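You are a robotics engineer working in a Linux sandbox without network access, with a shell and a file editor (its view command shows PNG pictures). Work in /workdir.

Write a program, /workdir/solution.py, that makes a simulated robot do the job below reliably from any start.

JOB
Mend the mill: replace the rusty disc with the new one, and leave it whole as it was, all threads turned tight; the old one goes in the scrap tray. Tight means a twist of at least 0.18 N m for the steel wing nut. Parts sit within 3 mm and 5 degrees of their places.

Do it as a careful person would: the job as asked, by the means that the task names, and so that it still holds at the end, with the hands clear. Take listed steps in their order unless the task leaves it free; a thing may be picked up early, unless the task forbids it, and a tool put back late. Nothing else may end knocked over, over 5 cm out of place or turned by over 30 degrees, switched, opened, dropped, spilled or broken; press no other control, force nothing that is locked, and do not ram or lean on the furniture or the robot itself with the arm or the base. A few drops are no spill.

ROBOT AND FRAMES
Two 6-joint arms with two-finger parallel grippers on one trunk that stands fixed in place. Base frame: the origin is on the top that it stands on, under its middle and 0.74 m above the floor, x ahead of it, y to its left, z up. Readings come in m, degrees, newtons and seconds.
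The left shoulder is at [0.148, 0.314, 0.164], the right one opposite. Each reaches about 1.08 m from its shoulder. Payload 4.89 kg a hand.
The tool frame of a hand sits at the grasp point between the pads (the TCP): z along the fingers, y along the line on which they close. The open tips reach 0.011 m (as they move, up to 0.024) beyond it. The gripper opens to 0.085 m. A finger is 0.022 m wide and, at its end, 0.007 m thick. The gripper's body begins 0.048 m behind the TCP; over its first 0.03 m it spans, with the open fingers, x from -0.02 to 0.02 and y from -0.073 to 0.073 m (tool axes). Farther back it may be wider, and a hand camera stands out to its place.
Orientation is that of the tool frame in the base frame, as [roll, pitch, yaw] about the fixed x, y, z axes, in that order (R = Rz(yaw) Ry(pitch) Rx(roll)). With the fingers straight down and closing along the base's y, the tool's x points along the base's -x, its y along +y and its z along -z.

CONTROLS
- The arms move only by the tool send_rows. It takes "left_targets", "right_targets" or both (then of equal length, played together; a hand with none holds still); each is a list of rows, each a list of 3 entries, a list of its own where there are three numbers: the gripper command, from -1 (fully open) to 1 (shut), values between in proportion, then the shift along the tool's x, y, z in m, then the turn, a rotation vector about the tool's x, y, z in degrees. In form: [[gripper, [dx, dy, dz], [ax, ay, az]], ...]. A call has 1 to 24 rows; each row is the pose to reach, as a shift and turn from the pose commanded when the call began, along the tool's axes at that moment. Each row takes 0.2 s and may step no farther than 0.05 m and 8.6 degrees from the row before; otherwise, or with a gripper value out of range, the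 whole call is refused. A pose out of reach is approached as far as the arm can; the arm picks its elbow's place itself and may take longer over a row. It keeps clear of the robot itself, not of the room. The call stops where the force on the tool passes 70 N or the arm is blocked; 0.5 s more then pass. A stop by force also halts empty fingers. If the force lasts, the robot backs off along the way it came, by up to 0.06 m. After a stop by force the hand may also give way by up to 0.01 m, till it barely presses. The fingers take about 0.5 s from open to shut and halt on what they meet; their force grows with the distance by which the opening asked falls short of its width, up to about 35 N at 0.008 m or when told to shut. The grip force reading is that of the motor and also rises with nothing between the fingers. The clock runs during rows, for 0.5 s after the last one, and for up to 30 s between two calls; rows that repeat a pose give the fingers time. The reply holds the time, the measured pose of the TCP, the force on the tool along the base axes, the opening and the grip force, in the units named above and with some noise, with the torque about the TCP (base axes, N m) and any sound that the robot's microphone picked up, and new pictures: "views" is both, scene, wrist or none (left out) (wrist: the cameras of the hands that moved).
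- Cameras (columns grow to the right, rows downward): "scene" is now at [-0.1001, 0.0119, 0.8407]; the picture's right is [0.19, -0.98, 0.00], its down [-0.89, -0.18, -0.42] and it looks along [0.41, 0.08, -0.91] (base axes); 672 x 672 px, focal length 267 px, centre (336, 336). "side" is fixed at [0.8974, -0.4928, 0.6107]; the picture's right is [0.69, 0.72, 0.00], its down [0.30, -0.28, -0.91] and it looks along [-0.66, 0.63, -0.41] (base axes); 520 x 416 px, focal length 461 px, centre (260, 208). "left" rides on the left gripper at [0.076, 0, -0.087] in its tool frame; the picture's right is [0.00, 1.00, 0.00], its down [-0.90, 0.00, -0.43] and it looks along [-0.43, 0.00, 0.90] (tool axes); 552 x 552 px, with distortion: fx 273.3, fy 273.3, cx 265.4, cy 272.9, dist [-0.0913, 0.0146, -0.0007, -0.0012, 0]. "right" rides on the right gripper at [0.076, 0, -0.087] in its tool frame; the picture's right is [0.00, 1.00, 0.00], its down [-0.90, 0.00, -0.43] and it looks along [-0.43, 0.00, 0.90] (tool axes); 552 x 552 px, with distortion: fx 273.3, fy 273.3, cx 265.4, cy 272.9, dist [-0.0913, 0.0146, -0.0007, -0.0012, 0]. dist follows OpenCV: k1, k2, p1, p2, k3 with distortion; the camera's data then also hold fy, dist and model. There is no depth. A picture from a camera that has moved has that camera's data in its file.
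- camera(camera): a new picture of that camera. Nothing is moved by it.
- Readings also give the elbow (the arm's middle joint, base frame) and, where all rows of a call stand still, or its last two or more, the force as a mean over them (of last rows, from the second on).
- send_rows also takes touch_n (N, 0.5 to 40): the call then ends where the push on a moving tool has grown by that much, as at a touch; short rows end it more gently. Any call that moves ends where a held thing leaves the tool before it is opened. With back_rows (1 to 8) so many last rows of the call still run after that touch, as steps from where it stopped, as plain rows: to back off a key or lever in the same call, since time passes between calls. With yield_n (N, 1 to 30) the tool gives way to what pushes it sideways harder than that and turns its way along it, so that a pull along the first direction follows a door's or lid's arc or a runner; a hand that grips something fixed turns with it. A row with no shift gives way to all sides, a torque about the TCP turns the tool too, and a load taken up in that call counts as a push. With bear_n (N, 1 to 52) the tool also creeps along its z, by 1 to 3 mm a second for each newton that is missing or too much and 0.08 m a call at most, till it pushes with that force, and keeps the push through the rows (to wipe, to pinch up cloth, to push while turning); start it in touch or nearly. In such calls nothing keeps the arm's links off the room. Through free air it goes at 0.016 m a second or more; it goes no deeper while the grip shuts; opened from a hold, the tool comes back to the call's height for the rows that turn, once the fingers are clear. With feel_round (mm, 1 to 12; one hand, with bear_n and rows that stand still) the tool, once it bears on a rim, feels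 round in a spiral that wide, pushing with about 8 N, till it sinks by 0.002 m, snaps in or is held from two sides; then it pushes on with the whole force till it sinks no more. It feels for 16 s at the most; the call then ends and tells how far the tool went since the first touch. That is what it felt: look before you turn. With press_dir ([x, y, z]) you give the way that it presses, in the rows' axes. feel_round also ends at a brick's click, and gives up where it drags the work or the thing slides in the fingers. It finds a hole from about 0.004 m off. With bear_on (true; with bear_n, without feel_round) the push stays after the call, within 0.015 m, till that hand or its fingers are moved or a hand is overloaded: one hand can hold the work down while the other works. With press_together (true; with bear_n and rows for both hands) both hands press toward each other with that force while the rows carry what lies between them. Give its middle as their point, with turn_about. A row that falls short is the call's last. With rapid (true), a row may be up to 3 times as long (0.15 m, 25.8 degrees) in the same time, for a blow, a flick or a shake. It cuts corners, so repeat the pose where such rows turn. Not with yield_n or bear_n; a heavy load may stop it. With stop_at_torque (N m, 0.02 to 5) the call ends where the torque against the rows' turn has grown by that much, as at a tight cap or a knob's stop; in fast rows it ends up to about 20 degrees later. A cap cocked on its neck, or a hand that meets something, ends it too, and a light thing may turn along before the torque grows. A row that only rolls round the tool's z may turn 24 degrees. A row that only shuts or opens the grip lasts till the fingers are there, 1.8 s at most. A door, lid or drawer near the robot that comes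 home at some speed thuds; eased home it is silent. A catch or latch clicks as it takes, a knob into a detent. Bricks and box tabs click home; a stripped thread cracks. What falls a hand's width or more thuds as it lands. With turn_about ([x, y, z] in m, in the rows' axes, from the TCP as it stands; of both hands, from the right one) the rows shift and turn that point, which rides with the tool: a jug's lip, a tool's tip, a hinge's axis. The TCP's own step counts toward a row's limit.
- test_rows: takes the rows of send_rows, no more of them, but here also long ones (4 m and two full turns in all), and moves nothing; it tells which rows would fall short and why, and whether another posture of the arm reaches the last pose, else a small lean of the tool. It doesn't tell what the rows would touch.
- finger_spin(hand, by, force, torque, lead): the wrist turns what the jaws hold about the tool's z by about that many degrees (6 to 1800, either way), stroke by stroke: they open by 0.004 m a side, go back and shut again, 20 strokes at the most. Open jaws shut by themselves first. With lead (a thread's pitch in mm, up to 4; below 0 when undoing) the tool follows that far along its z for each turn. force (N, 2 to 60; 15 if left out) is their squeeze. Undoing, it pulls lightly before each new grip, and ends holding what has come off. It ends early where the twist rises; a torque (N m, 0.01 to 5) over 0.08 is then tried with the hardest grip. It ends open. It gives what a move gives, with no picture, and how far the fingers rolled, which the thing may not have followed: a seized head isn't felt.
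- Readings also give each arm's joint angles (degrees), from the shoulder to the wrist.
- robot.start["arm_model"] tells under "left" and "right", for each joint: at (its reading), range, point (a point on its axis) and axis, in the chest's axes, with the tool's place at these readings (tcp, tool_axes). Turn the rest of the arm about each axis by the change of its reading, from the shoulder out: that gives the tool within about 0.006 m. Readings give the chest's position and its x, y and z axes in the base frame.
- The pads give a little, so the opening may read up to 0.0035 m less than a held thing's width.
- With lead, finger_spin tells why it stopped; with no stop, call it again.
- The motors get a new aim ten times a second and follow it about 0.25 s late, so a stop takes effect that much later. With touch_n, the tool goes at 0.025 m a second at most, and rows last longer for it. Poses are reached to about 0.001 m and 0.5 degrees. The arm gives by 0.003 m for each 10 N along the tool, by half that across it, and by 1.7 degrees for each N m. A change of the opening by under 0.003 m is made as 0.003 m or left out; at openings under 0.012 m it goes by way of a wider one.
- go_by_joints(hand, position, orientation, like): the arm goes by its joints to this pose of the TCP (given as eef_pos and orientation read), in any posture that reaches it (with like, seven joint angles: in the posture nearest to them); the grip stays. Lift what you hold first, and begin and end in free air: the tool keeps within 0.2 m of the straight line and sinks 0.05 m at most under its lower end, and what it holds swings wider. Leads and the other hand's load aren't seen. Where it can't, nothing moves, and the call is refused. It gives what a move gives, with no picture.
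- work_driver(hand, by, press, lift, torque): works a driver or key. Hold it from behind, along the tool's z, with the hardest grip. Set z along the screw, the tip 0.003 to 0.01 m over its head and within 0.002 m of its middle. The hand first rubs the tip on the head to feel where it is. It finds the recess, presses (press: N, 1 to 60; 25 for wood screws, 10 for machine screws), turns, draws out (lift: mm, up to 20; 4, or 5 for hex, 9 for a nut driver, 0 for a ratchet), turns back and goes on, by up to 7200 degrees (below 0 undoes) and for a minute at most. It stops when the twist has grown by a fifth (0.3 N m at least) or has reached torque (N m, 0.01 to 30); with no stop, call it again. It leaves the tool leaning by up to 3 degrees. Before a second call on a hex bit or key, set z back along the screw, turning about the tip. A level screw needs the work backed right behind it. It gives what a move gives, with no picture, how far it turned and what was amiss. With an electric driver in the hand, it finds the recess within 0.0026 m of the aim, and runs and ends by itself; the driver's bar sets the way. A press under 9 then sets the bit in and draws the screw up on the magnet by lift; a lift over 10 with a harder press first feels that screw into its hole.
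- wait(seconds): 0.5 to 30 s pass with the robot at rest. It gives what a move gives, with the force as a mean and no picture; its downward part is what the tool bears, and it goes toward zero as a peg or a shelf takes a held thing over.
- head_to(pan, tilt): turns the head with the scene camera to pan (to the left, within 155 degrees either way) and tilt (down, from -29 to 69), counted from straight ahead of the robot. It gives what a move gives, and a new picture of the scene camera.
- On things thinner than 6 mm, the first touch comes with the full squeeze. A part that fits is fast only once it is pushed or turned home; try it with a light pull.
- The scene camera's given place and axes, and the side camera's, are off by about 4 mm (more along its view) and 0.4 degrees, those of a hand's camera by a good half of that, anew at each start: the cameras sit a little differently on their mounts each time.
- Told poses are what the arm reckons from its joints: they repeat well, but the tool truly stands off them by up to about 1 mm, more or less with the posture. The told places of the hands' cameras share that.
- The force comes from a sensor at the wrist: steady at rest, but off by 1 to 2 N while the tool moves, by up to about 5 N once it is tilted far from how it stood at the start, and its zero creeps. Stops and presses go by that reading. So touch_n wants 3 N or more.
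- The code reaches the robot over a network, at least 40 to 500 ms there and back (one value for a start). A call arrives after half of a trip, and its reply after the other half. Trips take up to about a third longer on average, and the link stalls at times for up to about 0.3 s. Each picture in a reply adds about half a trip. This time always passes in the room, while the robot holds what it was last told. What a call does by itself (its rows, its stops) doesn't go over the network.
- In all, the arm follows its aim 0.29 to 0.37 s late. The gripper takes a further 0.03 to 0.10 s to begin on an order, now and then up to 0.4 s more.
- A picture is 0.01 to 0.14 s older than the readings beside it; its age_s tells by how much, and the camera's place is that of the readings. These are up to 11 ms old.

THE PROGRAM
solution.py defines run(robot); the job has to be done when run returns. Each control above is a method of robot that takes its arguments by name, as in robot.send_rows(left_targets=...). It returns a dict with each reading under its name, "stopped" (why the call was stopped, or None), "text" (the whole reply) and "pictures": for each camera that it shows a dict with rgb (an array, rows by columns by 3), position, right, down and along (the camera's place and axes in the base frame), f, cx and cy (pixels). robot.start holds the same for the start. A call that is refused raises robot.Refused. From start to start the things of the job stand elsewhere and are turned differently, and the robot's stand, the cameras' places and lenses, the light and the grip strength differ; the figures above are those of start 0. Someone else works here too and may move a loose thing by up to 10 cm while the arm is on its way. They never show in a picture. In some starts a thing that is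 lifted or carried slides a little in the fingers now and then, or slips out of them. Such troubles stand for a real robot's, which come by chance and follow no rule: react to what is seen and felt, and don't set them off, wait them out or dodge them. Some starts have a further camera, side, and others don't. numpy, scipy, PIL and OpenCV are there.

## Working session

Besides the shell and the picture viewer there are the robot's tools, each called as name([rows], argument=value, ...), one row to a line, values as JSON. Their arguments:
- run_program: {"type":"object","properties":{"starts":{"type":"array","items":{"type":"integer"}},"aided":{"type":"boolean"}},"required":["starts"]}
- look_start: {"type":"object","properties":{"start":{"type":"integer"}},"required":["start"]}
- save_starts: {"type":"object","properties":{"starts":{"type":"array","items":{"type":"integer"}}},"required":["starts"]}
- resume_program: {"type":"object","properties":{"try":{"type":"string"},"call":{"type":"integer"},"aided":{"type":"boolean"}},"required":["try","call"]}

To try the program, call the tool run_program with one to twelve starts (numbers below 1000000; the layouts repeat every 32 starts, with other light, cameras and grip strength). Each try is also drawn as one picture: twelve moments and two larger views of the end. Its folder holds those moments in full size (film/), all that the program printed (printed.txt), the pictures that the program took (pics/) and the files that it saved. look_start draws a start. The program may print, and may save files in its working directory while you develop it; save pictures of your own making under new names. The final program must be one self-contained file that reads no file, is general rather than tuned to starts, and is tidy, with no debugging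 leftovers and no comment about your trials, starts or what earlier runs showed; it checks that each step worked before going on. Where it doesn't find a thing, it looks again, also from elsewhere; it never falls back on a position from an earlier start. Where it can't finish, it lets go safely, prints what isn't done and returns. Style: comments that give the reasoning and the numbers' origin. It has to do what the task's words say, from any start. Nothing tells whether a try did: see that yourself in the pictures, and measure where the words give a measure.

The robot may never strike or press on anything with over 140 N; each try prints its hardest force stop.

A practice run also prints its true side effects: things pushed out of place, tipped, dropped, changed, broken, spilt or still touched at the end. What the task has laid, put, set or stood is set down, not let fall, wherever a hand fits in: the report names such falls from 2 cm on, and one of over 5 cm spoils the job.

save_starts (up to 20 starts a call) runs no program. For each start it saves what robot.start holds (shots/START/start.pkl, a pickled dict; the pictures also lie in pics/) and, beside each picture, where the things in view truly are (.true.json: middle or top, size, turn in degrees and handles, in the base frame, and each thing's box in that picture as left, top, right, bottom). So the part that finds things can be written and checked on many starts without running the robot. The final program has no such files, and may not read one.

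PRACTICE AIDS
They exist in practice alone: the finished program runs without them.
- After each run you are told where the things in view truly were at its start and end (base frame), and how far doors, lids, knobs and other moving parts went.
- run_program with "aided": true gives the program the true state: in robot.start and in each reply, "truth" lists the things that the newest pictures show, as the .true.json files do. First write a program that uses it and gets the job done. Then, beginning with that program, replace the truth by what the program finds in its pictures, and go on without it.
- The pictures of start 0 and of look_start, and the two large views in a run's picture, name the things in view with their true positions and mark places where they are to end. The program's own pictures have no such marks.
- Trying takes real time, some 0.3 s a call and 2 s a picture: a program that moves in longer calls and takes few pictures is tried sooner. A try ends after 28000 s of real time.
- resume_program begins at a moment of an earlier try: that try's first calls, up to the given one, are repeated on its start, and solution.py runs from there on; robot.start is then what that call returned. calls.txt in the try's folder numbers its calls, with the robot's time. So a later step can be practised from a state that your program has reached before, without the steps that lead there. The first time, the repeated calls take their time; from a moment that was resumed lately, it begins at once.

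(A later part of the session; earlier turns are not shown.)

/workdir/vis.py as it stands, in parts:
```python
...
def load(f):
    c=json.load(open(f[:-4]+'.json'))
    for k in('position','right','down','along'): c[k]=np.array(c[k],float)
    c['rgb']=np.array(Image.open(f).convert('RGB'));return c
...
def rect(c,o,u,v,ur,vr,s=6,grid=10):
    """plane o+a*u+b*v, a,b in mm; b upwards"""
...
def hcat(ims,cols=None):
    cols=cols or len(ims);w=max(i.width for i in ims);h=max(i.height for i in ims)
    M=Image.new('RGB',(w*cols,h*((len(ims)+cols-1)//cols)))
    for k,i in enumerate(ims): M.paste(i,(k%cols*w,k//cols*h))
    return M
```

View /workdir/v/a.png

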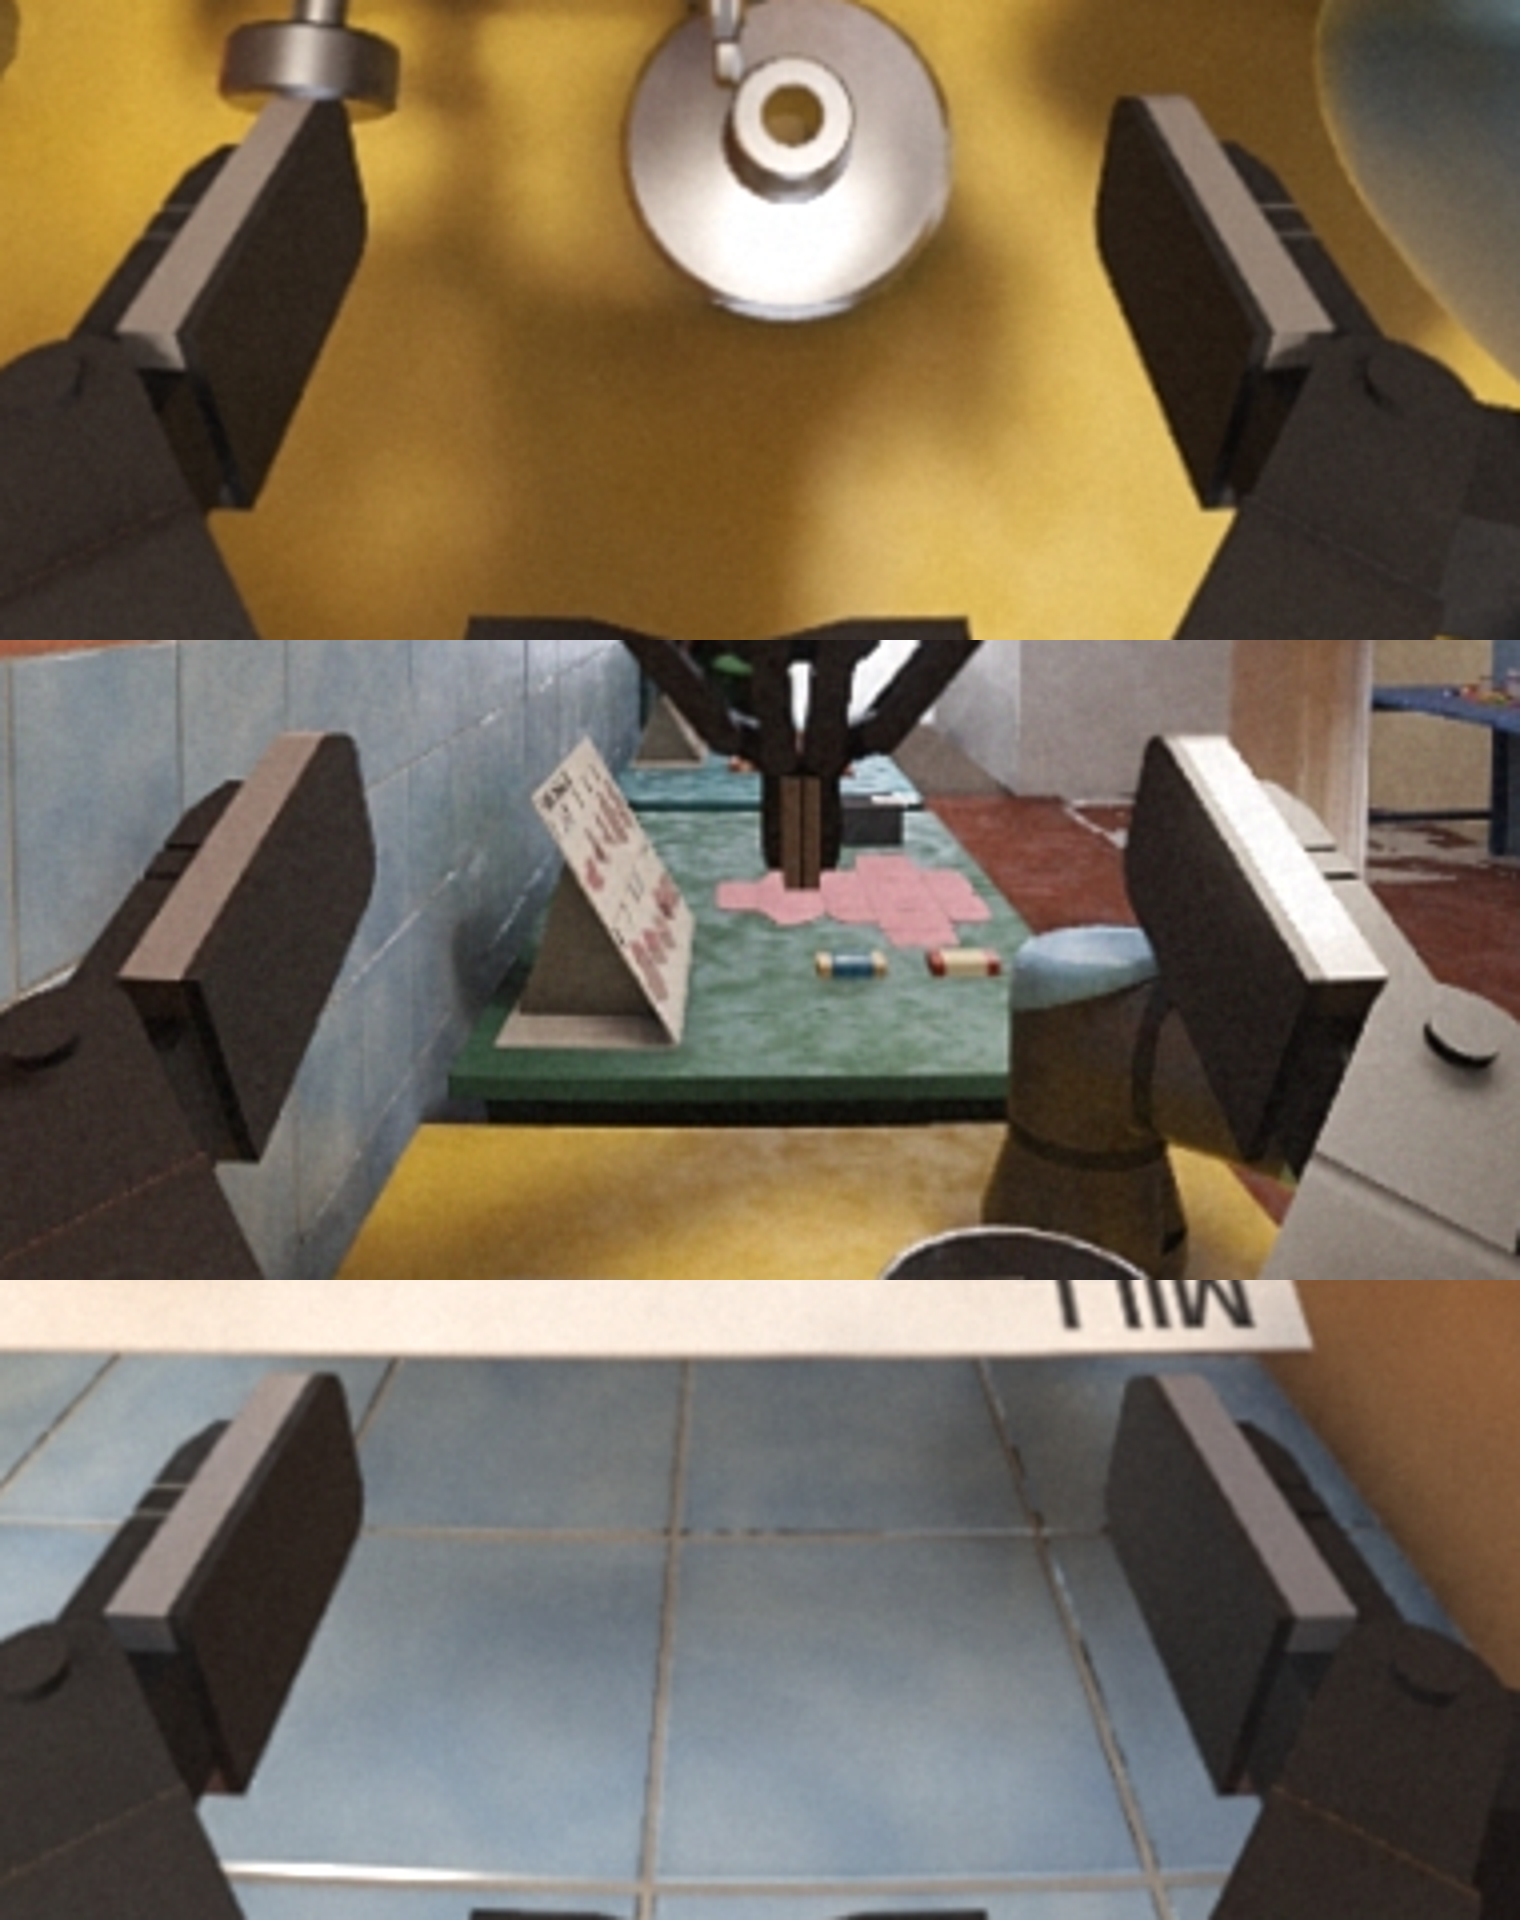

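```bash
mkdir -p /workdir/src; cd /workdir; cat > src/1_base.py <<'E'
import cv2
import numpy as np
from scipy import ndimage
from scipy.spatial.transform import Rotation

# Lengths are in metres and angles in degrees; a pose is a 4 x 4 matrix.
MM = 0.001
X, Y, Z = np.eye(3)


class Trouble(Exception):
    """A step can't be done; the text says why."""


class Dropped(Trouble):
    """What the hand carried has left it."""


# ---------------------------------------------------------------- geometry

def norm(v):
    return np.linalg.norm(v, axis=-1)


def unit(v):
    v = np.asarray(v, float)
    return v / np.maximum(norm(v), 1e-12)[..., None]


def pose(place=(0, 0, 0), axes=np.eye(3)):
    result = np.eye(4)
    result[:3, :3], result[:3, 3] = axes, place
    return result


def shift(x=0.0, y=0.0, z=0.0):
    return pose((x, y, z))


def turn(axis, angle):
    return pose(axes=Rotation.from_rotvec(unit(axis) * np.radians(angle)).as_matrix())


def aimed(place, z, x):
    """The pose whose z is given and whose x is as near as can be to the one given."""
    z = unit(z)
    x = unit(x - z * np.dot(x, z))
    return pose(place, np.column_stack([x, np.cross(z, x), z]))


def inverse(a):
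    return np.linalg.inv(a)


def carry(a, points):
    """Points given in the frame of pose a, in the frame that a is given in."""
    return np.asarray(points, float) @ a[:3, :3].T + a[:3, 3]


def twist(a):
    """The rotation vector of a pose."""
    return np.degrees(Rotation.from_matrix(a[:3, :3]).as_rotvec())


def straight(a, b, step, angle=8.0):
    """Evenly spaced poses on the straight way from a (left out) to b."""
    move, spin = b[:3, 3] - a[:3, 3], twist(inverse(a) @ b)
    count = int(max(1, np.ceil(norm(move) / step), np.ceil(norm(spin) / angle)))
    return [pose(move * t) @ a @ turn(spin, norm(spin) * t) for t in np.arange(1, count + 1) / count]


# A solid is a function that gives the signed distance of points from it.

def capsule(a, b, radius):
    a, way = np.asarray(a, float), np.subtract(b, a)

    def distance(points):
        off = points - a
        part = np.clip(off @ way / max(way @ way, 1e-12), 0, 1)
        return norm(off - part[..., None] * way) - radius
    return distance


def _outside(*beyond):
    """Distance from a body, given how far points lie beyond each of its square-set faces."""
    beyond = np.stack(beyond)
    return np.sqrt((np.maximum(beyond, 0) ** 2).sum(0)) + np.minimum(beyond.max(0), 0)


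def cylinder(a, b, radius):
    middle, axis, half = np.add(a, b) / 2, unit(np.subtract(b, a)), norm(np.subtract(b, a)) / 2

    def distance(points):
        off = points - middle
        along = off @ axis
        return _outside(np.abs(along) - half, norm(off - along[..., None] * axis) - radius)
    return distance


def box(frame, low, high):
    back, middle, half = inverse(frame), np.add(low, high) / 2, np.subtract(high, low) / 2

    def distance(points):
        return _outside(*np.moveaxis(np.abs(carry(back, points) - middle) - half, -1, 0))
    return distance


E
cat > src/2_arm.py <<'E'
# ---------------------------------------------------------------- the robot's shape

FULL_WIDTH = 0.085
# The hand camera in the tool frame (data sheet): x is the picture's right, z the view.
CAMERA = aimed((0.076, 0, -0.087), (-0.43, 0, 0.903), Y)
# The controller refuses poses that bring the arm nearer than this to the robot itself.
SELF_GAP = 0.010


def tip_reach(width):
    """How far the finger tips stand beyond the TCP: they swing on a parallelogram."""
    return np.interp(width, (0, 0.026, 0.043, 0.064, 0.085), (0.0242, 0.0242, 0.0223, 0.0181, 0.0111))


def gripper_balls(width):
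    """Balls (x, y, z, radius in the tool frame) that fill the fingers, links, palm and camera.

    The outline is that of the data sheet, refined with side views of one hand from the other.
    """
    half, tip = width / 2 / MM, tip_reach(width) / MM
    joint, knee = np.array([half + 19, tip - 52]), np.array([53 + half * 0.24, -62 - half * 0.4])
    balls = [(0, 0, -68, 20), (0, 0, -95, 24), (0, 0, -122, 38), (0, 0, -145, 38), (58, 0, -113, 14)]
    for side in (-1, 1):
        balls += [(83, side * 6, -101, 19), (0, side * 26, -80, 20)]
        for x in (-1, 1):
            balls += [(x * 7, side * (half + 3.5), tip - 4, 4.5)]
            balls += [(x * 4.5, side * (half + 6.5), tip - back, 7) for back in (13, 24, 35)]
            balls += [(x * 8, side * y, z, 12) for y, z in (joint, (joint + knee) / 2, knee, (50, -88))]
    return np.array(balls) * MM


def post_solids():
    """The camera post, which is part of the robot: foot, plate, leaning pole and head."""
    return [cylinder((0, 0, 0), (0, 0, 0.08), 0.05),
            box(pose(), (-0.115, -0.026, 0.08), (0.075, 0.026, 0.10)),
            capsule((-0.005, 0, 0.10), (-0.145, 0, 0.77), 0.018),
            capsule((-0.15, 0, 0.84), (-0.12, 0, 0.84), 0.12)]


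class Arm:
    """Kinematics of one arm, for many postures at once.

    Both are the same six-joint arm with three parallel axes, the left one mirrored. Only
    the posture of the start is used (arm ahead, elbow up, wrist not flipped), so that every
    way can be sent as plain rows.
    """

    def __init__(self, start, name):
        model = start["arm_model"][name]
        real = [0, 1, 3, 4, 5, 6]                      # the third entry is no joint
        at = np.array(model["point"])[real] + start["chest position"]
        across = np.array(model["axis"][1])
        self.mirror = np.array([1.0, -np.sign(at[0, 1]), 1.0])
        self.shoulder = at[0]
        self.upper, self.fore = (norm(v - across * (v @ across)) for v in (at[2] - at[1], at[3] - at[2]))
        self.aside = abs((at[4] - at[0]) @ across)
        self.wrist = norm(at[5] - at[4]) / np.sqrt(2)  # the last point lies as far along the tool
        self.tool = norm(np.add(model["tcp"], start["chest position"]) - at[5]) + self.wrist
        self.limits = np.array(model["range"])[real] + [4, -4]
        self.limits[4] = 14, 166                       # away from the wrist's dead points
        self.limits[2, 0] = 15                         # and from the stretched elbow

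    def chain(self, joints):
        """Elbow, the three wrist points, the parallel axes' direction and the tool's pose."""
        q = np.radians(np.atleast_2d(joints)).T[..., None]
        ahead, across = np.cos(q[0]) * X + np.sin(q[0]) * Y, np.cos(q[0]) * Y - np.sin(q[0]) * X

        def leaning(angle):
            return np.sin(angle) * ahead + np.cos(angle) * Z
        link = leaning(q[1] + q[2] - q[3] + np.pi / 2)
        z = np.cos(q[4]) * across + np.sin(q[4]) * leaning(q[1] + q[2] - q[3] + np.pi)
        x = -np.cos(q[5]) * link - np.sin(q[5]) * np.cross(z, link)
        elbow = self.upper * leaning(q[1])
        first = elbow + self.fore * leaning(q[1] + q[2])
        second = first + self.aside * across
        third = second + self.wrist * link
        points = [self.shoulder + p * self.mirror for p in (elbow, first, second, third, third + self.tool * z)]
        x, z = x * self.mirror, z * self.mirror
        tool = np.tile(np.eye(4), (len(x), 1, 1))
        tool[:, :3] = np.stack([x, np.cross(z, x), z, points[4]], -1)
        return points[:4], across * self.mirror, tool

    def tools(self, joints):
        return self.chain(joints)[2]

    def solve(self, poses):
        """Joint angles for tool poses; NaN where there are none within the limits."""
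        poses = np.asarray(poses).reshape(-1, 4, 4)
        x, z = poses[:, :3, 0] * self.mirror, poses[:, :3, 2] * self.mirror
        third = (poses[:, :3, 3] - self.shoulder) * self.mirror - self.tool * z
        with np.errstate(invalid="ignore", divide="ignore"):
            q0 = np.arctan2(third[:, 1], third[:, 0]) - np.arcsin(self.aside / norm(third[:, :2]))
            ahead = np.column_stack([np.cos(q0), np.sin(q0), 0 * q0])
            across = np.cross(Z, ahead)
            link = unit(np.cross(z, across))
            second = third - self.wrist * link
            out, up = (second * ahead).sum(1), second[:, 2]
            q2 = np.arccos((out ** 2 + up ** 2 - self.upper ** 2 - self.fore ** 2) / (2 * self.upper * self.fore))
            q1 = np.arctan2(out, up) - np.arctan2(self.fore * np.sin(q2), self.upper + self.fore * np.cos(q2))
            q3 = q1 + q2 + np.pi / 2 - np.arctan2((link * ahead).sum(1), link[:, 2])
            q4 = np.arccos((z * across).sum(1))
            q5 = np.arctan2(-(x * np.cross(z, link)).sum(1), -(x * link).sum(1))
            middle = self.limits.mean(1)
            joints = (np.degrees(np.column_stack([q0, q1, q2, q3, q4, q5])) - middle + 180) % 360 - 180 + middle
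            joints[~((joints >= self.limits[:, 0]) & (joints <= self.limits[:, 1])).all(1)] = np.nan
        return joints

    def limbs(self, joints):
        """Capsules (end, end, radius) round the arm's housings and tubes, shoulder first."""
        (elbow, first, second, third), across, tool = self.chain(joints)
        link, z = unit(third - second), tool[:, :3, 2]
        return [(self.shoulder + 0.04 * across, self.shoulder + 0.155 * across, 0.063),
                (self.shoulder + 0.138 * across, elbow + 0.138 * across, 0.052),
                (elbow + 0.01 * across, elbow + 0.155 * across, 0.063),
                (elbow + 0.007 * across, first + 0.007 * across, 0.042),
                (first - 0.015 * across, second, 0.042),
                (second - 0.02 * link, third, 0.042),
                (third - 0.02 * z, third + 0.085 * z, 0.041)], tool

    def foot(self):
        return capsule(self.shoulder * (1, 1, 0), self.shoulder + 0.01 * Z, 0.07)

    def solids(self, joints, width):
        """The whole arm as an obstacle for the other one."""
        limbs, tool = self.limbs(joints)
        hand = [(carry(tool[0], (0, -0.045, -0.07)), carry(tool[0], (0, 0.045, -0.07)), 0.04),
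                (carry(tool[0], (0, 0, -0.13)), carry(tool[0], (0.083, 0, -0.101)), 0.035),
                (carry(tool[0], (0, -width / 2, 0)), carry(tool[0], (0, width / 2, 0)), 0.03)]
        return [self.foot()] + [capsule(a[0], b[0], r) for a, b, r in limbs] + [capsule(*c) for c in hand]

    def room(self, joints, balls, body, things):
        """The least gap round the arm in each posture; -1 for postures that don't exist.

        balls ride on the tool, body holds the solids of the rest of the robot and things
        those of the room.
        """
        joints = np.atleast_2d(joints)
        gap, real = np.full(len(joints), -1.0), ~np.isnan(joints[:, 0])
        if not real.any():
            return gap
        limbs, tool = self.limbs(joints[real])
        points, radii = [], []
        for (a, b, radius), count in zip(limbs, (3, 11, 4, 11, 5, 5, 5)):
            points.append(a[:, None] + (b - a)[:, None] * np.linspace(0, 1, count)[:, None])
            radii += [radius] * count
        points.append(np.einsum("nij,kj->nki", tool[:, :3, :3], balls[:, :3]) + tool[:, None, :3, 3])
        points, radii = np.concatenate(points, 1), np.r_[radii, balls[:, 3]]
        gaps = [(solid(points) - radii).min(1) - SELF_GAP for solid in body]
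        gaps += [(solid(points) - radii).min(1) for solid in things]
        # Against its own limbs: wrist and hand can meet foot and upper arm, the hand the forearm too.
        wrist, hand = -len(balls) - 15, -len(balls)
        gaps.append((self.foot()(points[:, wrist:]) - radii[wrist:]).min(1) - SELF_GAP)
        for (a, b, radius), begin in zip(limbs, (wrist, wrist, hand, hand)):
            off, way = points[:, begin:] - a[:, None], (b - a)[:, None]
            part = np.clip((off * way).sum(2) / (way * way).sum(2), 0, 1)
            gaps.append((norm(off - part[..., None] * way) - radii[begin:]).min(1) - radius - SELF_GAP)
        gap[real] = np.min(gaps, 0)
        return gap


# How far (m) the hand can move for a degree of each joint, roughly: for spacing the checks.
SWEEP = np.radians([0.6, 0.7, 0.55, 0.3, 0.26, 0.1])


def between(a, b, step=0.012):
    """Postures from a (left out) to b."""
    count = int(max(1, np.ceil(norm((b - a) * SWEEP) / step)))
    return a + (b - a) * (np.arange(1, count + 1) / count)[:, None]


def plan(start, goal, room, limits):
    """A list of postures from start to goal that keeps clear, or None.

    Two trees of straight joint moves are grown towards each other, then the corners are cut.
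    A wide berth is tried first; near the ends no more is asked than the ends themselves have.
    """
    ends = np.array([start, goal])
    at_ends = room(ends) - 0.002
    random = np.random.default_rng(0)
    for berth in (0.03, 0.018, 0.008):
        def blocked(way):
            near = at_ends + 0.15 * np.maximum(norm((way[:, None] - ends) * SWEEP) - 0.04, 0)
            return room(way) < np.minimum(berth, near.min(1))

        def grow(tree, towards):
            index = int(np.argmin(norm((np.array([q for q, _ in tree]) - towards) * SWEEP)))
            way = between(tree[index][0], towards)
            bad = blocked(way)
            reach = int(np.argmax(bad)) - 2 if bad.any() else len(way)
            if reach > 0:
                tree.append((way[reach - 1], index))
            return reach > 0, not bad.any()

        def branch(tree):
            way, index = [], len(tree) - 1
            while index is not None:
                way.append(tree[index][0])
                index = tree[index][1]
            return way

        trees = [(start, None)], [(goal, None)]
        met = grow(trees[0], goal)[1]
        for count in range(400):
            if met:
                break
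            one, other = trees[count % 2], trees[1 - count % 2]
            sample = start + (goal - start) * random.random() + random.normal(size=6) * (15 + count / 8)
            if grow(one, np.clip(sample, *limits.T))[0]:
                met = grow(other, one[-1][0])[1]
        if met:
            corners = branch(trees[0])[::-1] + branch(trees[1])[1:]
            way = np.vstack([[start]] + [between(a, b) for a, b in zip(corners, corners[1:])])
            for _ in range(60 if len(corners) > 2 else 0):
                i, j = np.sort(random.integers(len(way), size=2))
                cut = between(way[i], way[j])
                if len(cut) < j - i and not blocked(cut).any():
                    way = np.vstack([way[:i + 1], cut, way[j + 1:]])
            return way
    return None


E
cat > t_kin.py <<'E'
import pickle,time
exec(open('src/1_base.py').read()+open('src/2_arm.py').read())
np.set_printoptions(precision=4,suppress=True,linewidth=200)
for s in (0,7,12):
    d=pickle.load(open(f'shots/{s}/start.pkl','rb'))
    for h in('left','right'):
        a=Arm(d,h);q=np.array(d[h+'_joint angles'])[[0,1,3,4,5,6]]
        T=pose(d[h+'_eef_pos'],Rotation.from_euler('xyz',d[h+'_orientation'],degrees=True).as_matrix())
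        F=a.tools(q)[0];print(h,np.round([a.upper,a.fore,a.aside,a.wrist,a.tool],4),F[:3,3]-T[:3,3],twist(inverse(F)@T),a.solve(T)[0]-q)
        c=d['pictures'][h];C=pose(c['position'],np.column_stack([c['right'],c['down'],c['along']]));E=inverse(T@CAMERA)@C;print('   cam',E[:3,3],twist(E))
Q=np.random.uniform(*a.limits.T,size=(2000,6));S=a.solve(a.tools(Q));ok=np.abs(S-Q).max(1)<1e-5;print(ok.mean())
t=time.time();r=a.room(Q,gripper_balls(.04),post_solids()*5,[]);print(time.time()-t,(r>0).mean())
E
python3 t_kin.py
```

```text
left [0.425  0.392  0.1341 0.1    0.2421] [-0.0001 -0.0002 -0.0003] [-0.0636  0.0228 -0.0001] [ 0.0321  0.0342 -0.0698 -0.0128  0.0636  0.0322]
   cam [ 0.0009  0.0004 -0.    ] [-0.0998  0.0758  0.0142]
right [0.425  0.3919 0.134  0.1    0.242 ] [ 0.     -0.      0.0002] [ 0.  0. -0.] [0.0064 0.0009 0.0248 0.0257 0.     0.0064]
   cam [ 0.0003  0.0005 -0.0003] [-0.0741  0.0957 -0.0105]
left [0.425 0.392 0.134 0.1   0.242] [ 0.0002 -0.0001  0.0008] [-0.0347  0.0938 -0.    ] [-0.0053  0.006   0.0911 -0.0029  0.     -0.0053]
   cam [-0.001   0.0004 -0.0001] [ 0.0411 -0.0737 -0.0616]
right [0.425 0.392 0.134 0.1   0.242] [ 0.0001 -0.0003  0.0001] [ 0.0009 -0.     -0.    ] [ 0.0418 -0.0075  0.0234  0.0158  0.0009  0.0418]
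   cam [-0.0001  0.0005 -0.0001] [ 0.0079 -0.1062 -0.091 ]
left [0.425 0.392 0.134 0.1   0.242] [-0.0004 -0.0007 -0.0004] [ 0.0629 -0.0778 -0.1   ] [-0.0674 -0.1033  0.1157  0.1124  0.      0.0326]
   cam [ 0.     -0.0004 -0.0008] [0.0026 0.0463 0.077 ]
right [0.425 0.392 0.134 0.1   0.242] [-0.0007 -0.0003  0.0002] [ 0.082  -0.0428 -0.0001] [0.112  0.0295 0.0297 0.1414 0.0429 0.112 ]
   cam [ 0.      0.0005 -0.0007] [-0.0202  0.122   0.034 ]
0.746
0.167311429977417 0.7135
```

```bash
cd /workdir; cat > src/3_hand.py <<'E'
# ---------------------------------------------------------------- moving a hand

class Link:
    """The robot, with its newest readings and the solids that stand round it."""

    def __init__(self, robot):
        self.robot, self.latest = robot, robot.start
        self.things = {}                               # name -> list of solids
        self.hands = {name: Hand(self, name) for name in ("left", "right")}

    def call(self, control, **arguments):
        try:
            self.latest = getattr(self.robot, control)(**arguments)
        except self.robot.Refused as refusal:
            raise Trouble(f"the robot refused a move ({refusal})") from None
        return self.latest


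class Hand:
    """One arm with its gripper and camera."""

    def __init__(self, link, name):
        self.link, self.name, self.arm = link, name, Arm(link.latest, name)
        self.aim = self.pose                           # the pose commanded last; rows count from it
        self.opening = FULL_WIDTH                      # the width commanded last
        self.load = None                               # balls round what it holds, in the tool frame
        self.camera = CAMERA

    def reading(self, name):
        return np.array(self.link.latest[f"{self.name}_{name}"], float)

    @property
    def pose(self):
        return pose(self.reading("eef_pos"),
                    Rotation.from_euler("xyz", self.reading("orientation"), degrees=True).as_matrix())

    @property
    def joints(self):
        return np.delete(self.reading("joint angles"), 2)

    @property
    def width(self):
        return float(self.reading("width"))

    @property
    def other(self):
        return next(hand for hand in self.link.hands.values() if hand is not self)

    def room(self, width=None, load=None, without=()):
        """A function that gives the gap round this arm for postures, as things stand now."""
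        balls = gripper_balls(self.width if width is None else width)
        if load is not None:
            balls = np.vstack([balls, load])
        body = post_solids() + self.other.arm.solids(self.other.joints, self.other.width)
        things = [solid for name, solids in self.link.things.items() if name not in without for solid in solids]
        return lambda joints: self.arm.room(joints, balls, body, things)

    def gaps(self, poses, **what):
        """The gap round the arm for an array of tool poses, in that array's shape."""
        poses = np.asarray(poses)
        joints, room = self.arm.solve(poses), self.room(**what)
        parts = [room(joints[first:first + 500]) for first in range(0, len(joints), 500)]
        return np.concatenate(parts).reshape(poses.shape[:-2])

    def send(self, poses, **options):
        """Play the poses as rows. Tells whether a stop that was asked for ended them early."""
        for first in range(0, len(poses), 24):
            part, back = poses[first:first + 24], inverse(self.aim)
            grip = 1 - 2 * self.opening / FULL_WIDTH
            rows = [[grip, (back @ p)[:3, 3].tolist(), twist(back @ p).tolist()] for p in part]
            reply = self.link.call("send_rows", **{f"{self.name}_targets": rows}, **options)
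            why = reply["stopped"] or ("a pose was out of reach" if "out of reach" in reply["text"] else "")
            self.aim = self.pose if why else part[-1]
            if self.load is not None and ("left the tool" in why or self.width < 2 * MM):
                self.load = None
                raise Dropped("a part slipped out of the fingers")
            if any(word in why for word in ("its limit", "blocked", "out of reach")):
                raise Trouble(why)
            if why:
                return True
        return False

    def line(self, goal, step=0.015, **options):
        return self.send(straight(self.aim, goal, step), **options)

    def move(self, by, step=0.015, **options):
        return self.line(pose(by) @ self.aim, step, **options)

    def grip(self, width):
        self.opening = width
        self.send([self.aim])

    def travel(self, goal, without=()):
        """Go to a pose through free air, on a planned way."""
        room = self.room(load=self.load, without=without)
        start, end = self.arm.solve([self.aim, goal])
        way = None
        if room(end)[0] > 0:
            way = plan(self.joints if np.isnan(start[0]) else start, end, room, self.arm.limits)
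        if way is None:
            raise Trouble(f"no free way was found for the {self.name} arm")
        # The arm lags and so cuts corners: rows are no longer than the gap round it allows.
        way = np.vstack([between(a, b, 2 * MM) for a, b in zip(way, way[1:])])
        tools, stride = self.arm.tools(way), np.clip(room(way), 0.015, 0.042)
        poses, last = [self.aim], way[0]
        for joints, tool, most in zip(way, tools, stride):
            step = inverse(poses[-1]) @ tool
            if (norm(step[:3, 3]) > most or norm(twist(step)) > 7.0
                    or norm((joints - last) * SWEEP) > 1.5 * most):
                poses.append(tool)
                last = joints
        self.send(poses[1:] + straight(poses[-1], goal, 0.045, 8.4))
        self.settle()

    def settle(self):
        """In free air, take out what the tool is off its aim, so that errors don't add up."""
        goal, off = self.aim, inverse(self.aim) @ self.pose
        if norm(off[:3, 3]) > 0.8 * MM or norm(twist(off)) > 0.5:
            self.aim = self.pose
            self.line(goal)

    def wrench(self, about=None):
        """Force and torque on the tool at rest, the torque about a point (else the TCP)."""
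        self.send([self.aim] * 2)
        force, torque = self.reading("wrist_force"), self.reading("ft_torque")
        if about is not None:
            torque = torque + np.cross(self.pose[:3, 3] - about, force)
        return force, torque


E
cat > x_gap.py <<'E'
import re
np.set_printoptions(precision=4,suppress=True,linewidth=200)
def gp(c,beta,phi,u=-X):
    up=turn(u,phi)[:3,:3]@Z;b=np.radians(beta);z=-(np.cos(b)*u+np.sin(b)*up)
    return aimed(c-z*0.01,z,-u)
def run(robot):
    L=Link(robot);l,r=L.hands['left'],L.hands['right']
    L.things['deck']=[box(pose(),(-.1,-.6,-.04),(.6,.6,0)),box(pose(),(0.1,-.1,0),(.6,.6,.28))]
    r.travel(aimed((0.25,-0.25,0.4),-Z,X+0.3*Y*-1))
    l.travel(l.arm.tools([75,0,45,45,90,0])[0]);print(l.joints,L.latest['time_s'])
    robot.camera(camera='scene')
    r.travel(gp(np.array([0.2,-0.1,0.35]),90,0));print(r.joints,L.latest['time_s'])
    import sys
    for w in (0.03,):
      r.grip(w)
      for y in (0,-0.06,0.06,0.16):
        for beta,phi in ((90,0),(75,0),(70,0),(70,10),(70,20),(70,-20),(55,30),(110,0),(90,35)):
            P=[gp(np.array([0.2,y,0.125]),beta,phi)]+[gp(np.array([0.11-0.005*k,y,0.125]),beta,phi) for k in range(23)]
            back=inverse(r.aim);rows=[[1-2*w/.085,(back@p)[:3,3].tolist(),twist(back@p).tolist()] for p in P]
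            t=robot.test_rows(right_targets=rows)['text']
            g=r.gaps(P,without=['deck'])+SELF_GAP
            m=re.search(r'row (\d+): ([^;)]*)',t)
            if m:
                k=int(m.group(1))-1;print(y,beta,phi,'row',k,'gap before/at',(g[max(k-1,0):k+1]*1e3).round(0),m.group(2))
            else: print(y,beta,phi,'free, min gap',(g.min()*1e3).round(0))
E
cat > build.sh <<'E'
#!/bin/bash
# build.sh [extra files]: concatenates the modules into solution.py
cd /workdir; cat "$@" > solution.py; python3 -m py_compile solution.py && wc -l solution.py
E
chmod +x build.sh; ./build.sh src/[123]_*.py x_gap.py
```

```text
483 solution.py
```

run_program(starts=[7], aided=true)

```text
start 7: the program crashed; ended at 5 s after 1 calls; force stops 0; side effects: none; picture: runs/022_start7/film.png
truly, at the start (base frame, m): new disc middle [0.175, -0.233, 0.021], turned -48.0 degrees; mill yoke middle [0.092, 0.0, 0.124], turned 180.0 degrees; steel wing nut middle [0.066, -0.06, 0.125], turned 177.0 degrees; steel wing nut middle [0.066, 0.06, 0.125], turned 177.0 degrees; rusty disc middle [0.108, 0.0, 0.124], turned 0.0 degrees; nix scrap top [0.063, 0.211, 0.004], turned -77.0 degrees; leaflet middle [0.355, 0.242, 0.133], turned -105.0 degrees; hand mill crank middle [0.315, -0.001, 0.053], turned to 0.0 degrees (shut 0.0, open 360.0)
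truly, at the end (base frame, m): new disc middle [0.175, -0.233, 0.021], turned -48.0 degrees; mill yoke middle [0.092, 0.0, 0.124], turned 180.0 degrees; steel wing nut middle [0.066, -0.06, 0.125], turned 177.0 degrees; steel wing nut middle [0.066, 0.06, 0.125], turned 177.0 degrees; rusty disc middle [0.108, 0.0, 0.124], turned 0.0 degrees; nix scrap top [0.063, 0.211, 0.004], turned -77.0 degrees; leaflet middle [0.355, 0.242, 0.133], turned -105.0 degrees; hand mill crank middle [0.315, -0.001, 0.053], turned to 0.0 degrees (shut 0.0, open 360.0)
truly, parts that move: hand mill crank turns from 0 (shut) to 360 (open) degrees: 0 at the start, 0 to 0 on the way, 0 at the end
Traceback (most recent call last):
  File "solution.py", line 468, in run
    l.travel(l.arm.tools([75,0,45,45,90,0])[0]);print(l.joints,L.latest['time_s'])
    ~~~~~~~~^^^^^^^^^^^^^^^^^^^^^^^^^^^^^^^^^^^
  File "solution.py", line 429, in travel
    raise Trouble(f"no free way was found for the {self.name} arm")
<run_path>.Trouble: no free way was found for the left arm
```

```bash
cd /workdir; cat > mock.py <<'E'
"""Kinematic stand-in for the robot, for checking plans offline."""
import pickle,glob,json,numpy as np
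from scipy.spatial.transform import Rotation as Rot
def truths(s):
    th={}
    for f in sorted(glob.glob(f'/workdir/shots/{s}/pics/*.true.json')):
        for t in json.load(open(f))['things']:
            if 'nut' not in t['name']: th[t['name']]=t
    return th
class Mock:
    class Refused(Exception): pass
    def __init__(s,n,ns):
        s.start=pickle.load(open(f'/workdir/shots/{n}/start.pkl','rb'));s.d=dict(s.start);s.ns=ns;s.t=0;s.calls=0
        s.arm={h:ns['Arm'](s.start,h) for h in('left','right')}
        s.T={h:ns['pose'](s.d[h+'_eef_pos'],Rot.from_euler('xyz',s.d[h+'_orientation'],degrees=True).as_matrix()) for h in s.arm}
    def send_rows(s,**k):
        s.d=dict(s.d);s.calls+=1
        for h in s.arm:
            rows=k.get(h+'_targets')
            if not rows: continue
            assert len(rows)<=24
            T0=s.T[h];prev=T0
            for g,p,r in rows:
                T=T0@s.ns['pose'](p,Rot.from_rotvec(np.radians(r)).as_matrix());D=np.linalg.inv(prev)@T
                if np.linalg.norm(D[:3,3])>.05 or np.linalg.norm(s.ns['twist'](D))>8.6: raise s.Refused('step')
                prev=T
            s.T[h]=T;s.t+=.2*len(rows)+.9
            lim=s.arm[h].limits.copy();s.arm[h].limits=lim+[-4,4];q=s.arm[h].solve(T)[0];s.arm[h].limits=lim
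            s.d[h+'_eef_pos']=T[:3,3].tolist();s.d[h+'_orientation']=Rot.from_matrix(T[:3,:3]).as_euler('xyz',degrees=True).tolist()
            s.d[h+'_joint angles']=np.insert(q,2,0).tolist();s.d[h+'_width']=(1-g)*.0425
        s.d['time_s']=round(s.t,1);s.d['stopped']=None;s.d['text']='';return s.d
    def test_rows(s,**k): return {'text':''}
    def camera(s,**k): return s.d
if __name__=='__main__':
    import sys,time
    ns={};exec(open('/workdir/solution.py').read(),ns)
    for n in sys.argv[1:]:
        t=time.time();m=Mock(int(n),ns);ns['run'](m);print('start',n,'robot s',m.t,'calls',m.calls,'cpu',round(time.time()-t,1))
E
sed -i 's/\[75,0,45,45,90,0\]/[75,0,30,120,150,0]/' x_gap.py; ./build.sh src/[123]_*.py x_gap.py; python3 mock.py 7 | head -8
```

```text
483 solution.pyTraceback (most recent call last):
  File "/workdir/mock.py", line 38, in <module>
    t=time.time();m=Mock(int(n),ns);ns['run'](m);print('start',n,'robot s',m.t,'calls',m.calls,'cpu',round(time.time()-t,1))
                                    ~~~~~~~~~^^^
  File "<string>", line 468, in run
  File "<string>", line 429, in travel
Trouble: no free way was found for the left arm
```

```bash
cd /workdir; cat > t.py <<'E'
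from mock import *
ns={};exec(open('solution.py').read(),ns);globals().update(ns)
m=Mock(7,ns);L=Link(m);l,r=L.hands['left'],L.hands['right']
L.things['deck']=[box(pose(),(-.1,-.6,-.04),(.6,.6,0)),box(pose(),(0.1,-.1,0),(.6,.6,.28))]
print(l.room()(l.joints),l.room()([75,0,30,120,150,0]),l.room(without=['deck'])(l.joints),l.room(without=['deck'])([75,0,30,120,150,0]))
E
python3 t.py
```

```text
[-0.0091] [-0.0035] [0.0985] [-0.0035]
```

```bash
cd /workdir; sed -i 's/\[75,0,30,120,150,0\]/[75,0,30,120,125,90]/; s/box(pose(),(0.1,-.1,0),(.6,.6,.28))/box(pose(),(0.1,-.1,0),(.4,.1,.26)),box(pose(),(0.25,0,0),(.6,.6,.28))/' x_gap.py; ./build.sh src/[123]_*.py x_gap.py; python3 mock.py 7 | head -4
```

```text
483 solution.py
[ 75.  -0.  30. 120. 125.  90.] 10.0
[  43.8349  -23.0468  106.1778   83.131    90.     -136.1651] 12.3
0 90 0 free, min gap -19.0
0 75 0 free, min gap -59.0
```

run_program(starts=[7], aided=true)

```text
start 7: the program ran to its end; ended at 16 s after 42 calls; force stops 0; side effects: none; picture: runs/023_start7/film.png
truly, at the start (base frame, m): new disc middle [0.175, -0.233, 0.021], turned -48.0 degrees; mill yoke middle [0.092, 0.0, 0.124], turned 180.0 degrees; steel wing nut middle [0.066, -0.06, 0.125], turned 177.0 degrees; steel wing nut middle [0.066, 0.06, 0.125], turned 177.0 degrees; rusty disc middle [0.108, 0.0, 0.124], turned 0.0 degrees; nix scrap top [0.063, 0.211, 0.004], turned -77.0 degrees; leaflet middle [0.355, 0.242, 0.133], turned -105.0 degrees; hand mill crank middle [0.315, -0.001, 0.053], turned to 0.0 degrees (shut 0.0, open 360.0)
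truly, at the end (base frame, m): new disc middle [0.175, -0.233, 0.021], turned -48.0 degrees; mill yoke middle [0.092, 0.0, 0.124], turned 180.0 degrees; steel wing nut middle [0.066, -0.06, 0.125], turned 177.0 degrees; steel wing nut middle [0.066, 0.06, 0.125], turned 177.0 degrees; rusty disc middle [0.108, 0.0, 0.124], turned 0.0 degrees; nix scrap top [0.063, 0.211, 0.004], turned -77.0 degrees; hand mill crank middle [0.315, -0.001, 0.053], turned to 0.0 degrees (shut 0.0, open 360.0)
truly, parts that move: hand mill crank turns from 0 (shut) to 360 (open) degrees: 0 at the start, 0 to 0 on the way, 0 at the end
[ 74.7  -0.3  30.5 120.5 124.4  89.7] 10.4
[  43.7  -23.   106.1   82.9   90.  -136.1] 12.6
0 90 0 row 15 gap before/at [11. 11.] the arm would meet the robot's body
0 75 0 row 10 gap before/at [ 4. -1.] the arm would meet the robot's body
0 70 0 row 7 gap before/at [-5. -9.] the arm would meet the robot's body
0 70 10 row 6 gap before/at [-4. -8.] the arm would meet the robot's body
0 70 20 row 5 gap before/at [-5. -9.] the arm would meet the robot's body
0 70 -20 row 9 gap before/at [3. 3.] the arm would meet the robot's body
0 55 30 row 1 gap before/at [ 22. -44.] the arm would meet the robot's body
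0 110 0 row 19 gap before/at [7. 4.] the arm would meet the robot's body
0 90 35 row 17 gap before/at [2. 2.] the arm would meet the robot's body
-0.06 90 0 row 22 gap before/at [-2. -7.] the arm would meet the robot's body
-0.06 75 0 row 18 gap before/at [-3. -8.] the arm would meet the robot's body
-0.06 70 0 row 17 gap before/at [ -5. -10.] the arm would meet the robot's body
-0.06 70 10 row 7 gap before/at [-3. -8.] the arm would meet the robot's body
-0.06 70 20 row 6 gap before/at [-4. -8.] the arm would meet the robot's body
-0.06 70 -20 free, min gap 1.0
-0.06 55 30 row 1 gap before/at [ 30. -43.] the arm would meet the robot's body
-0.06 110 0 free, min gap 5.0
-0.06 90 35 row 14 gap before/at [14. 14.] the arm would meet the robot's body
0.06 90 0 row 21 gap before/at [ 2. -2.] the arm would meet the robot's body
0.06 75 0 row 10 gap before/at [ -6. -10.] the arm would meet the robot's body
0.06 70 0 row 5 gap before/at [-4. -8.] the arm would meet the robot's body
0.06 70 10 row 4 gap before/at [-3. -7.] the arm would meet the robot's body
0.06 70 20 row 6 gap before/at [-2. -6.] the arm would meet the robot's body
0.06 70 -20 row 7 gap before/at [-2. -6.] the arm would meet the robot's body
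0.06 55 30 row 1 gap before/at [41. -0.] the arm would meet the robot's body
0.06 110 0 free, min gap 5.0
0.06 90 35 free, min gap 17.0
0.16 90 0 free, min gap 2.0
0.16 75 0 row 10 gap before/at [ 3. -0.] the arm would meet the robot's body
0.16 70 0 row 6 gap before/at [ 1. -2.] the arm would meet the robot's body
0.16 70 10 free, min gap 23.0
0.16 70 20 free, min gap 44.0
0.16 70 -20 row 1 gap before/at [59. -6.] the arm would meet the robot's body
0.16 55 30 free, min gap 20.0
0.16 110 0 free, min gap 62.0
0.16 90 35 free, min gap 7.0
```

```bash
cd /workdir; python3 - <<'E'
from vis import *
import glob
fs=sorted(glob.glob('runs/012_start*/pics/0[0-9][1-9]_*.png'))+['runs/006_start0/pics/054_right.png']+sorted(glob.glob('runs/023_start7/pics/*scene.png'))[-1:]
for f in fs: print(f,load(f)['position'],load(f)['along'])
for s in range(32):
    c=load(f'shots/{s}/pics/000_scene.png')
    if abs(c['position'][1])>0.35: print(s,c['position'],c['f'])
    try:
        c=load(f'shots/{s}/pics/000_side.png')
        if c['position'][0]<0.55 and c['position'][1]<0.3: print('side',s,c['position'],c['f'])
    except Exception: pass
E
```

```text
runs/012_start7/pics/006_left.png [0.3208 0.3586 0.5002] [-0.0039 -1.     -0.0014]
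runs/012_start7/pics/012_left.png [0.3205 0.3585 0.5002] [-0.0038 -1.     -0.0016]
runs/012_start7/pics/014_left.png [0.2996 0.3591 0.4997] [ 7.0e-04 -1.0e+00 -1.2e-03]
runs/012_start7/pics/016_left.png [0.3    0.3592 0.4998] [-5.0e-04 -1.0e+00 -1.1e-03]
runs/012_start7/pics/019_left.png [0.3    0.3592 0.4998] [-4.0e-04 -1.0e+00 -1.1e-03]
runs/012_start9/pics/006_right.png [ 0.0553 -0.1533  0.2418] [-0.9592  0.1967 -0.203 ]
runs/012_start9/pics/009_right.png [ 0.0553 -0.1552  0.2411] [-0.9591  0.1943 -0.2058]
runs/006_start0/pics/054_right.png [ 0.2503 -0.033   0.1614] [-0.8027  0.5633 -0.1961]
runs/023_start7/pics/006_scene.png [ 0.2101 -0.1569  1.1755] [-0.0184  0.1268 -0.9918]
side 1 [-0.1071 -0.1626  1.1062] 382.0
side 3 [ 0.412  -0.5213  0.5964] 457.4
side 7 [-0.5558 -0.4787  0.5797] 433.5
side 8 [-0.6885 -0.6858  0.5145] 388.2
side 9 [-0.4507 -0.603   0.5843] 417.7
side 10 [ 0.4473 -0.8356  0.4536] 571.5
side 11 [-0.6342 -0.8237  0.6207] 571.5
side 14 [-0.5262 -0.7196  0.5578] 479.4
side 21 [-0.4302 -0.5696  0.4036] 493.7
side 24 [ 0.4369 -0.8099  0.3756] 525.7
side 26 [-0.3784 -0.687   0.5952] 418.2
side 27 [-0.76   -0.5773  0.7298] 571.5
```

```bash
cd /workdir; python3 - <<'E'
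from vis import *
ims=[]
for s in (9,21,26,10):
    c=load(f'shots/{s}/pics/000_side.png')
    I=rect(c,[0,0,0],[1,0,0],[0,0,1],(-300,200),(-50,1000),s=0.9,grid=100)
    d=ImageDraw.Draw(I);f=lambda x,z:((x+300)*.9,(1000-z)*.9)
    d.line([f(-5,100),f(-145,770)],fill=(255,0,0))
    ims.append(I)
hcat(ims).save('v/a.png')
E
```

```text
(no output)
```

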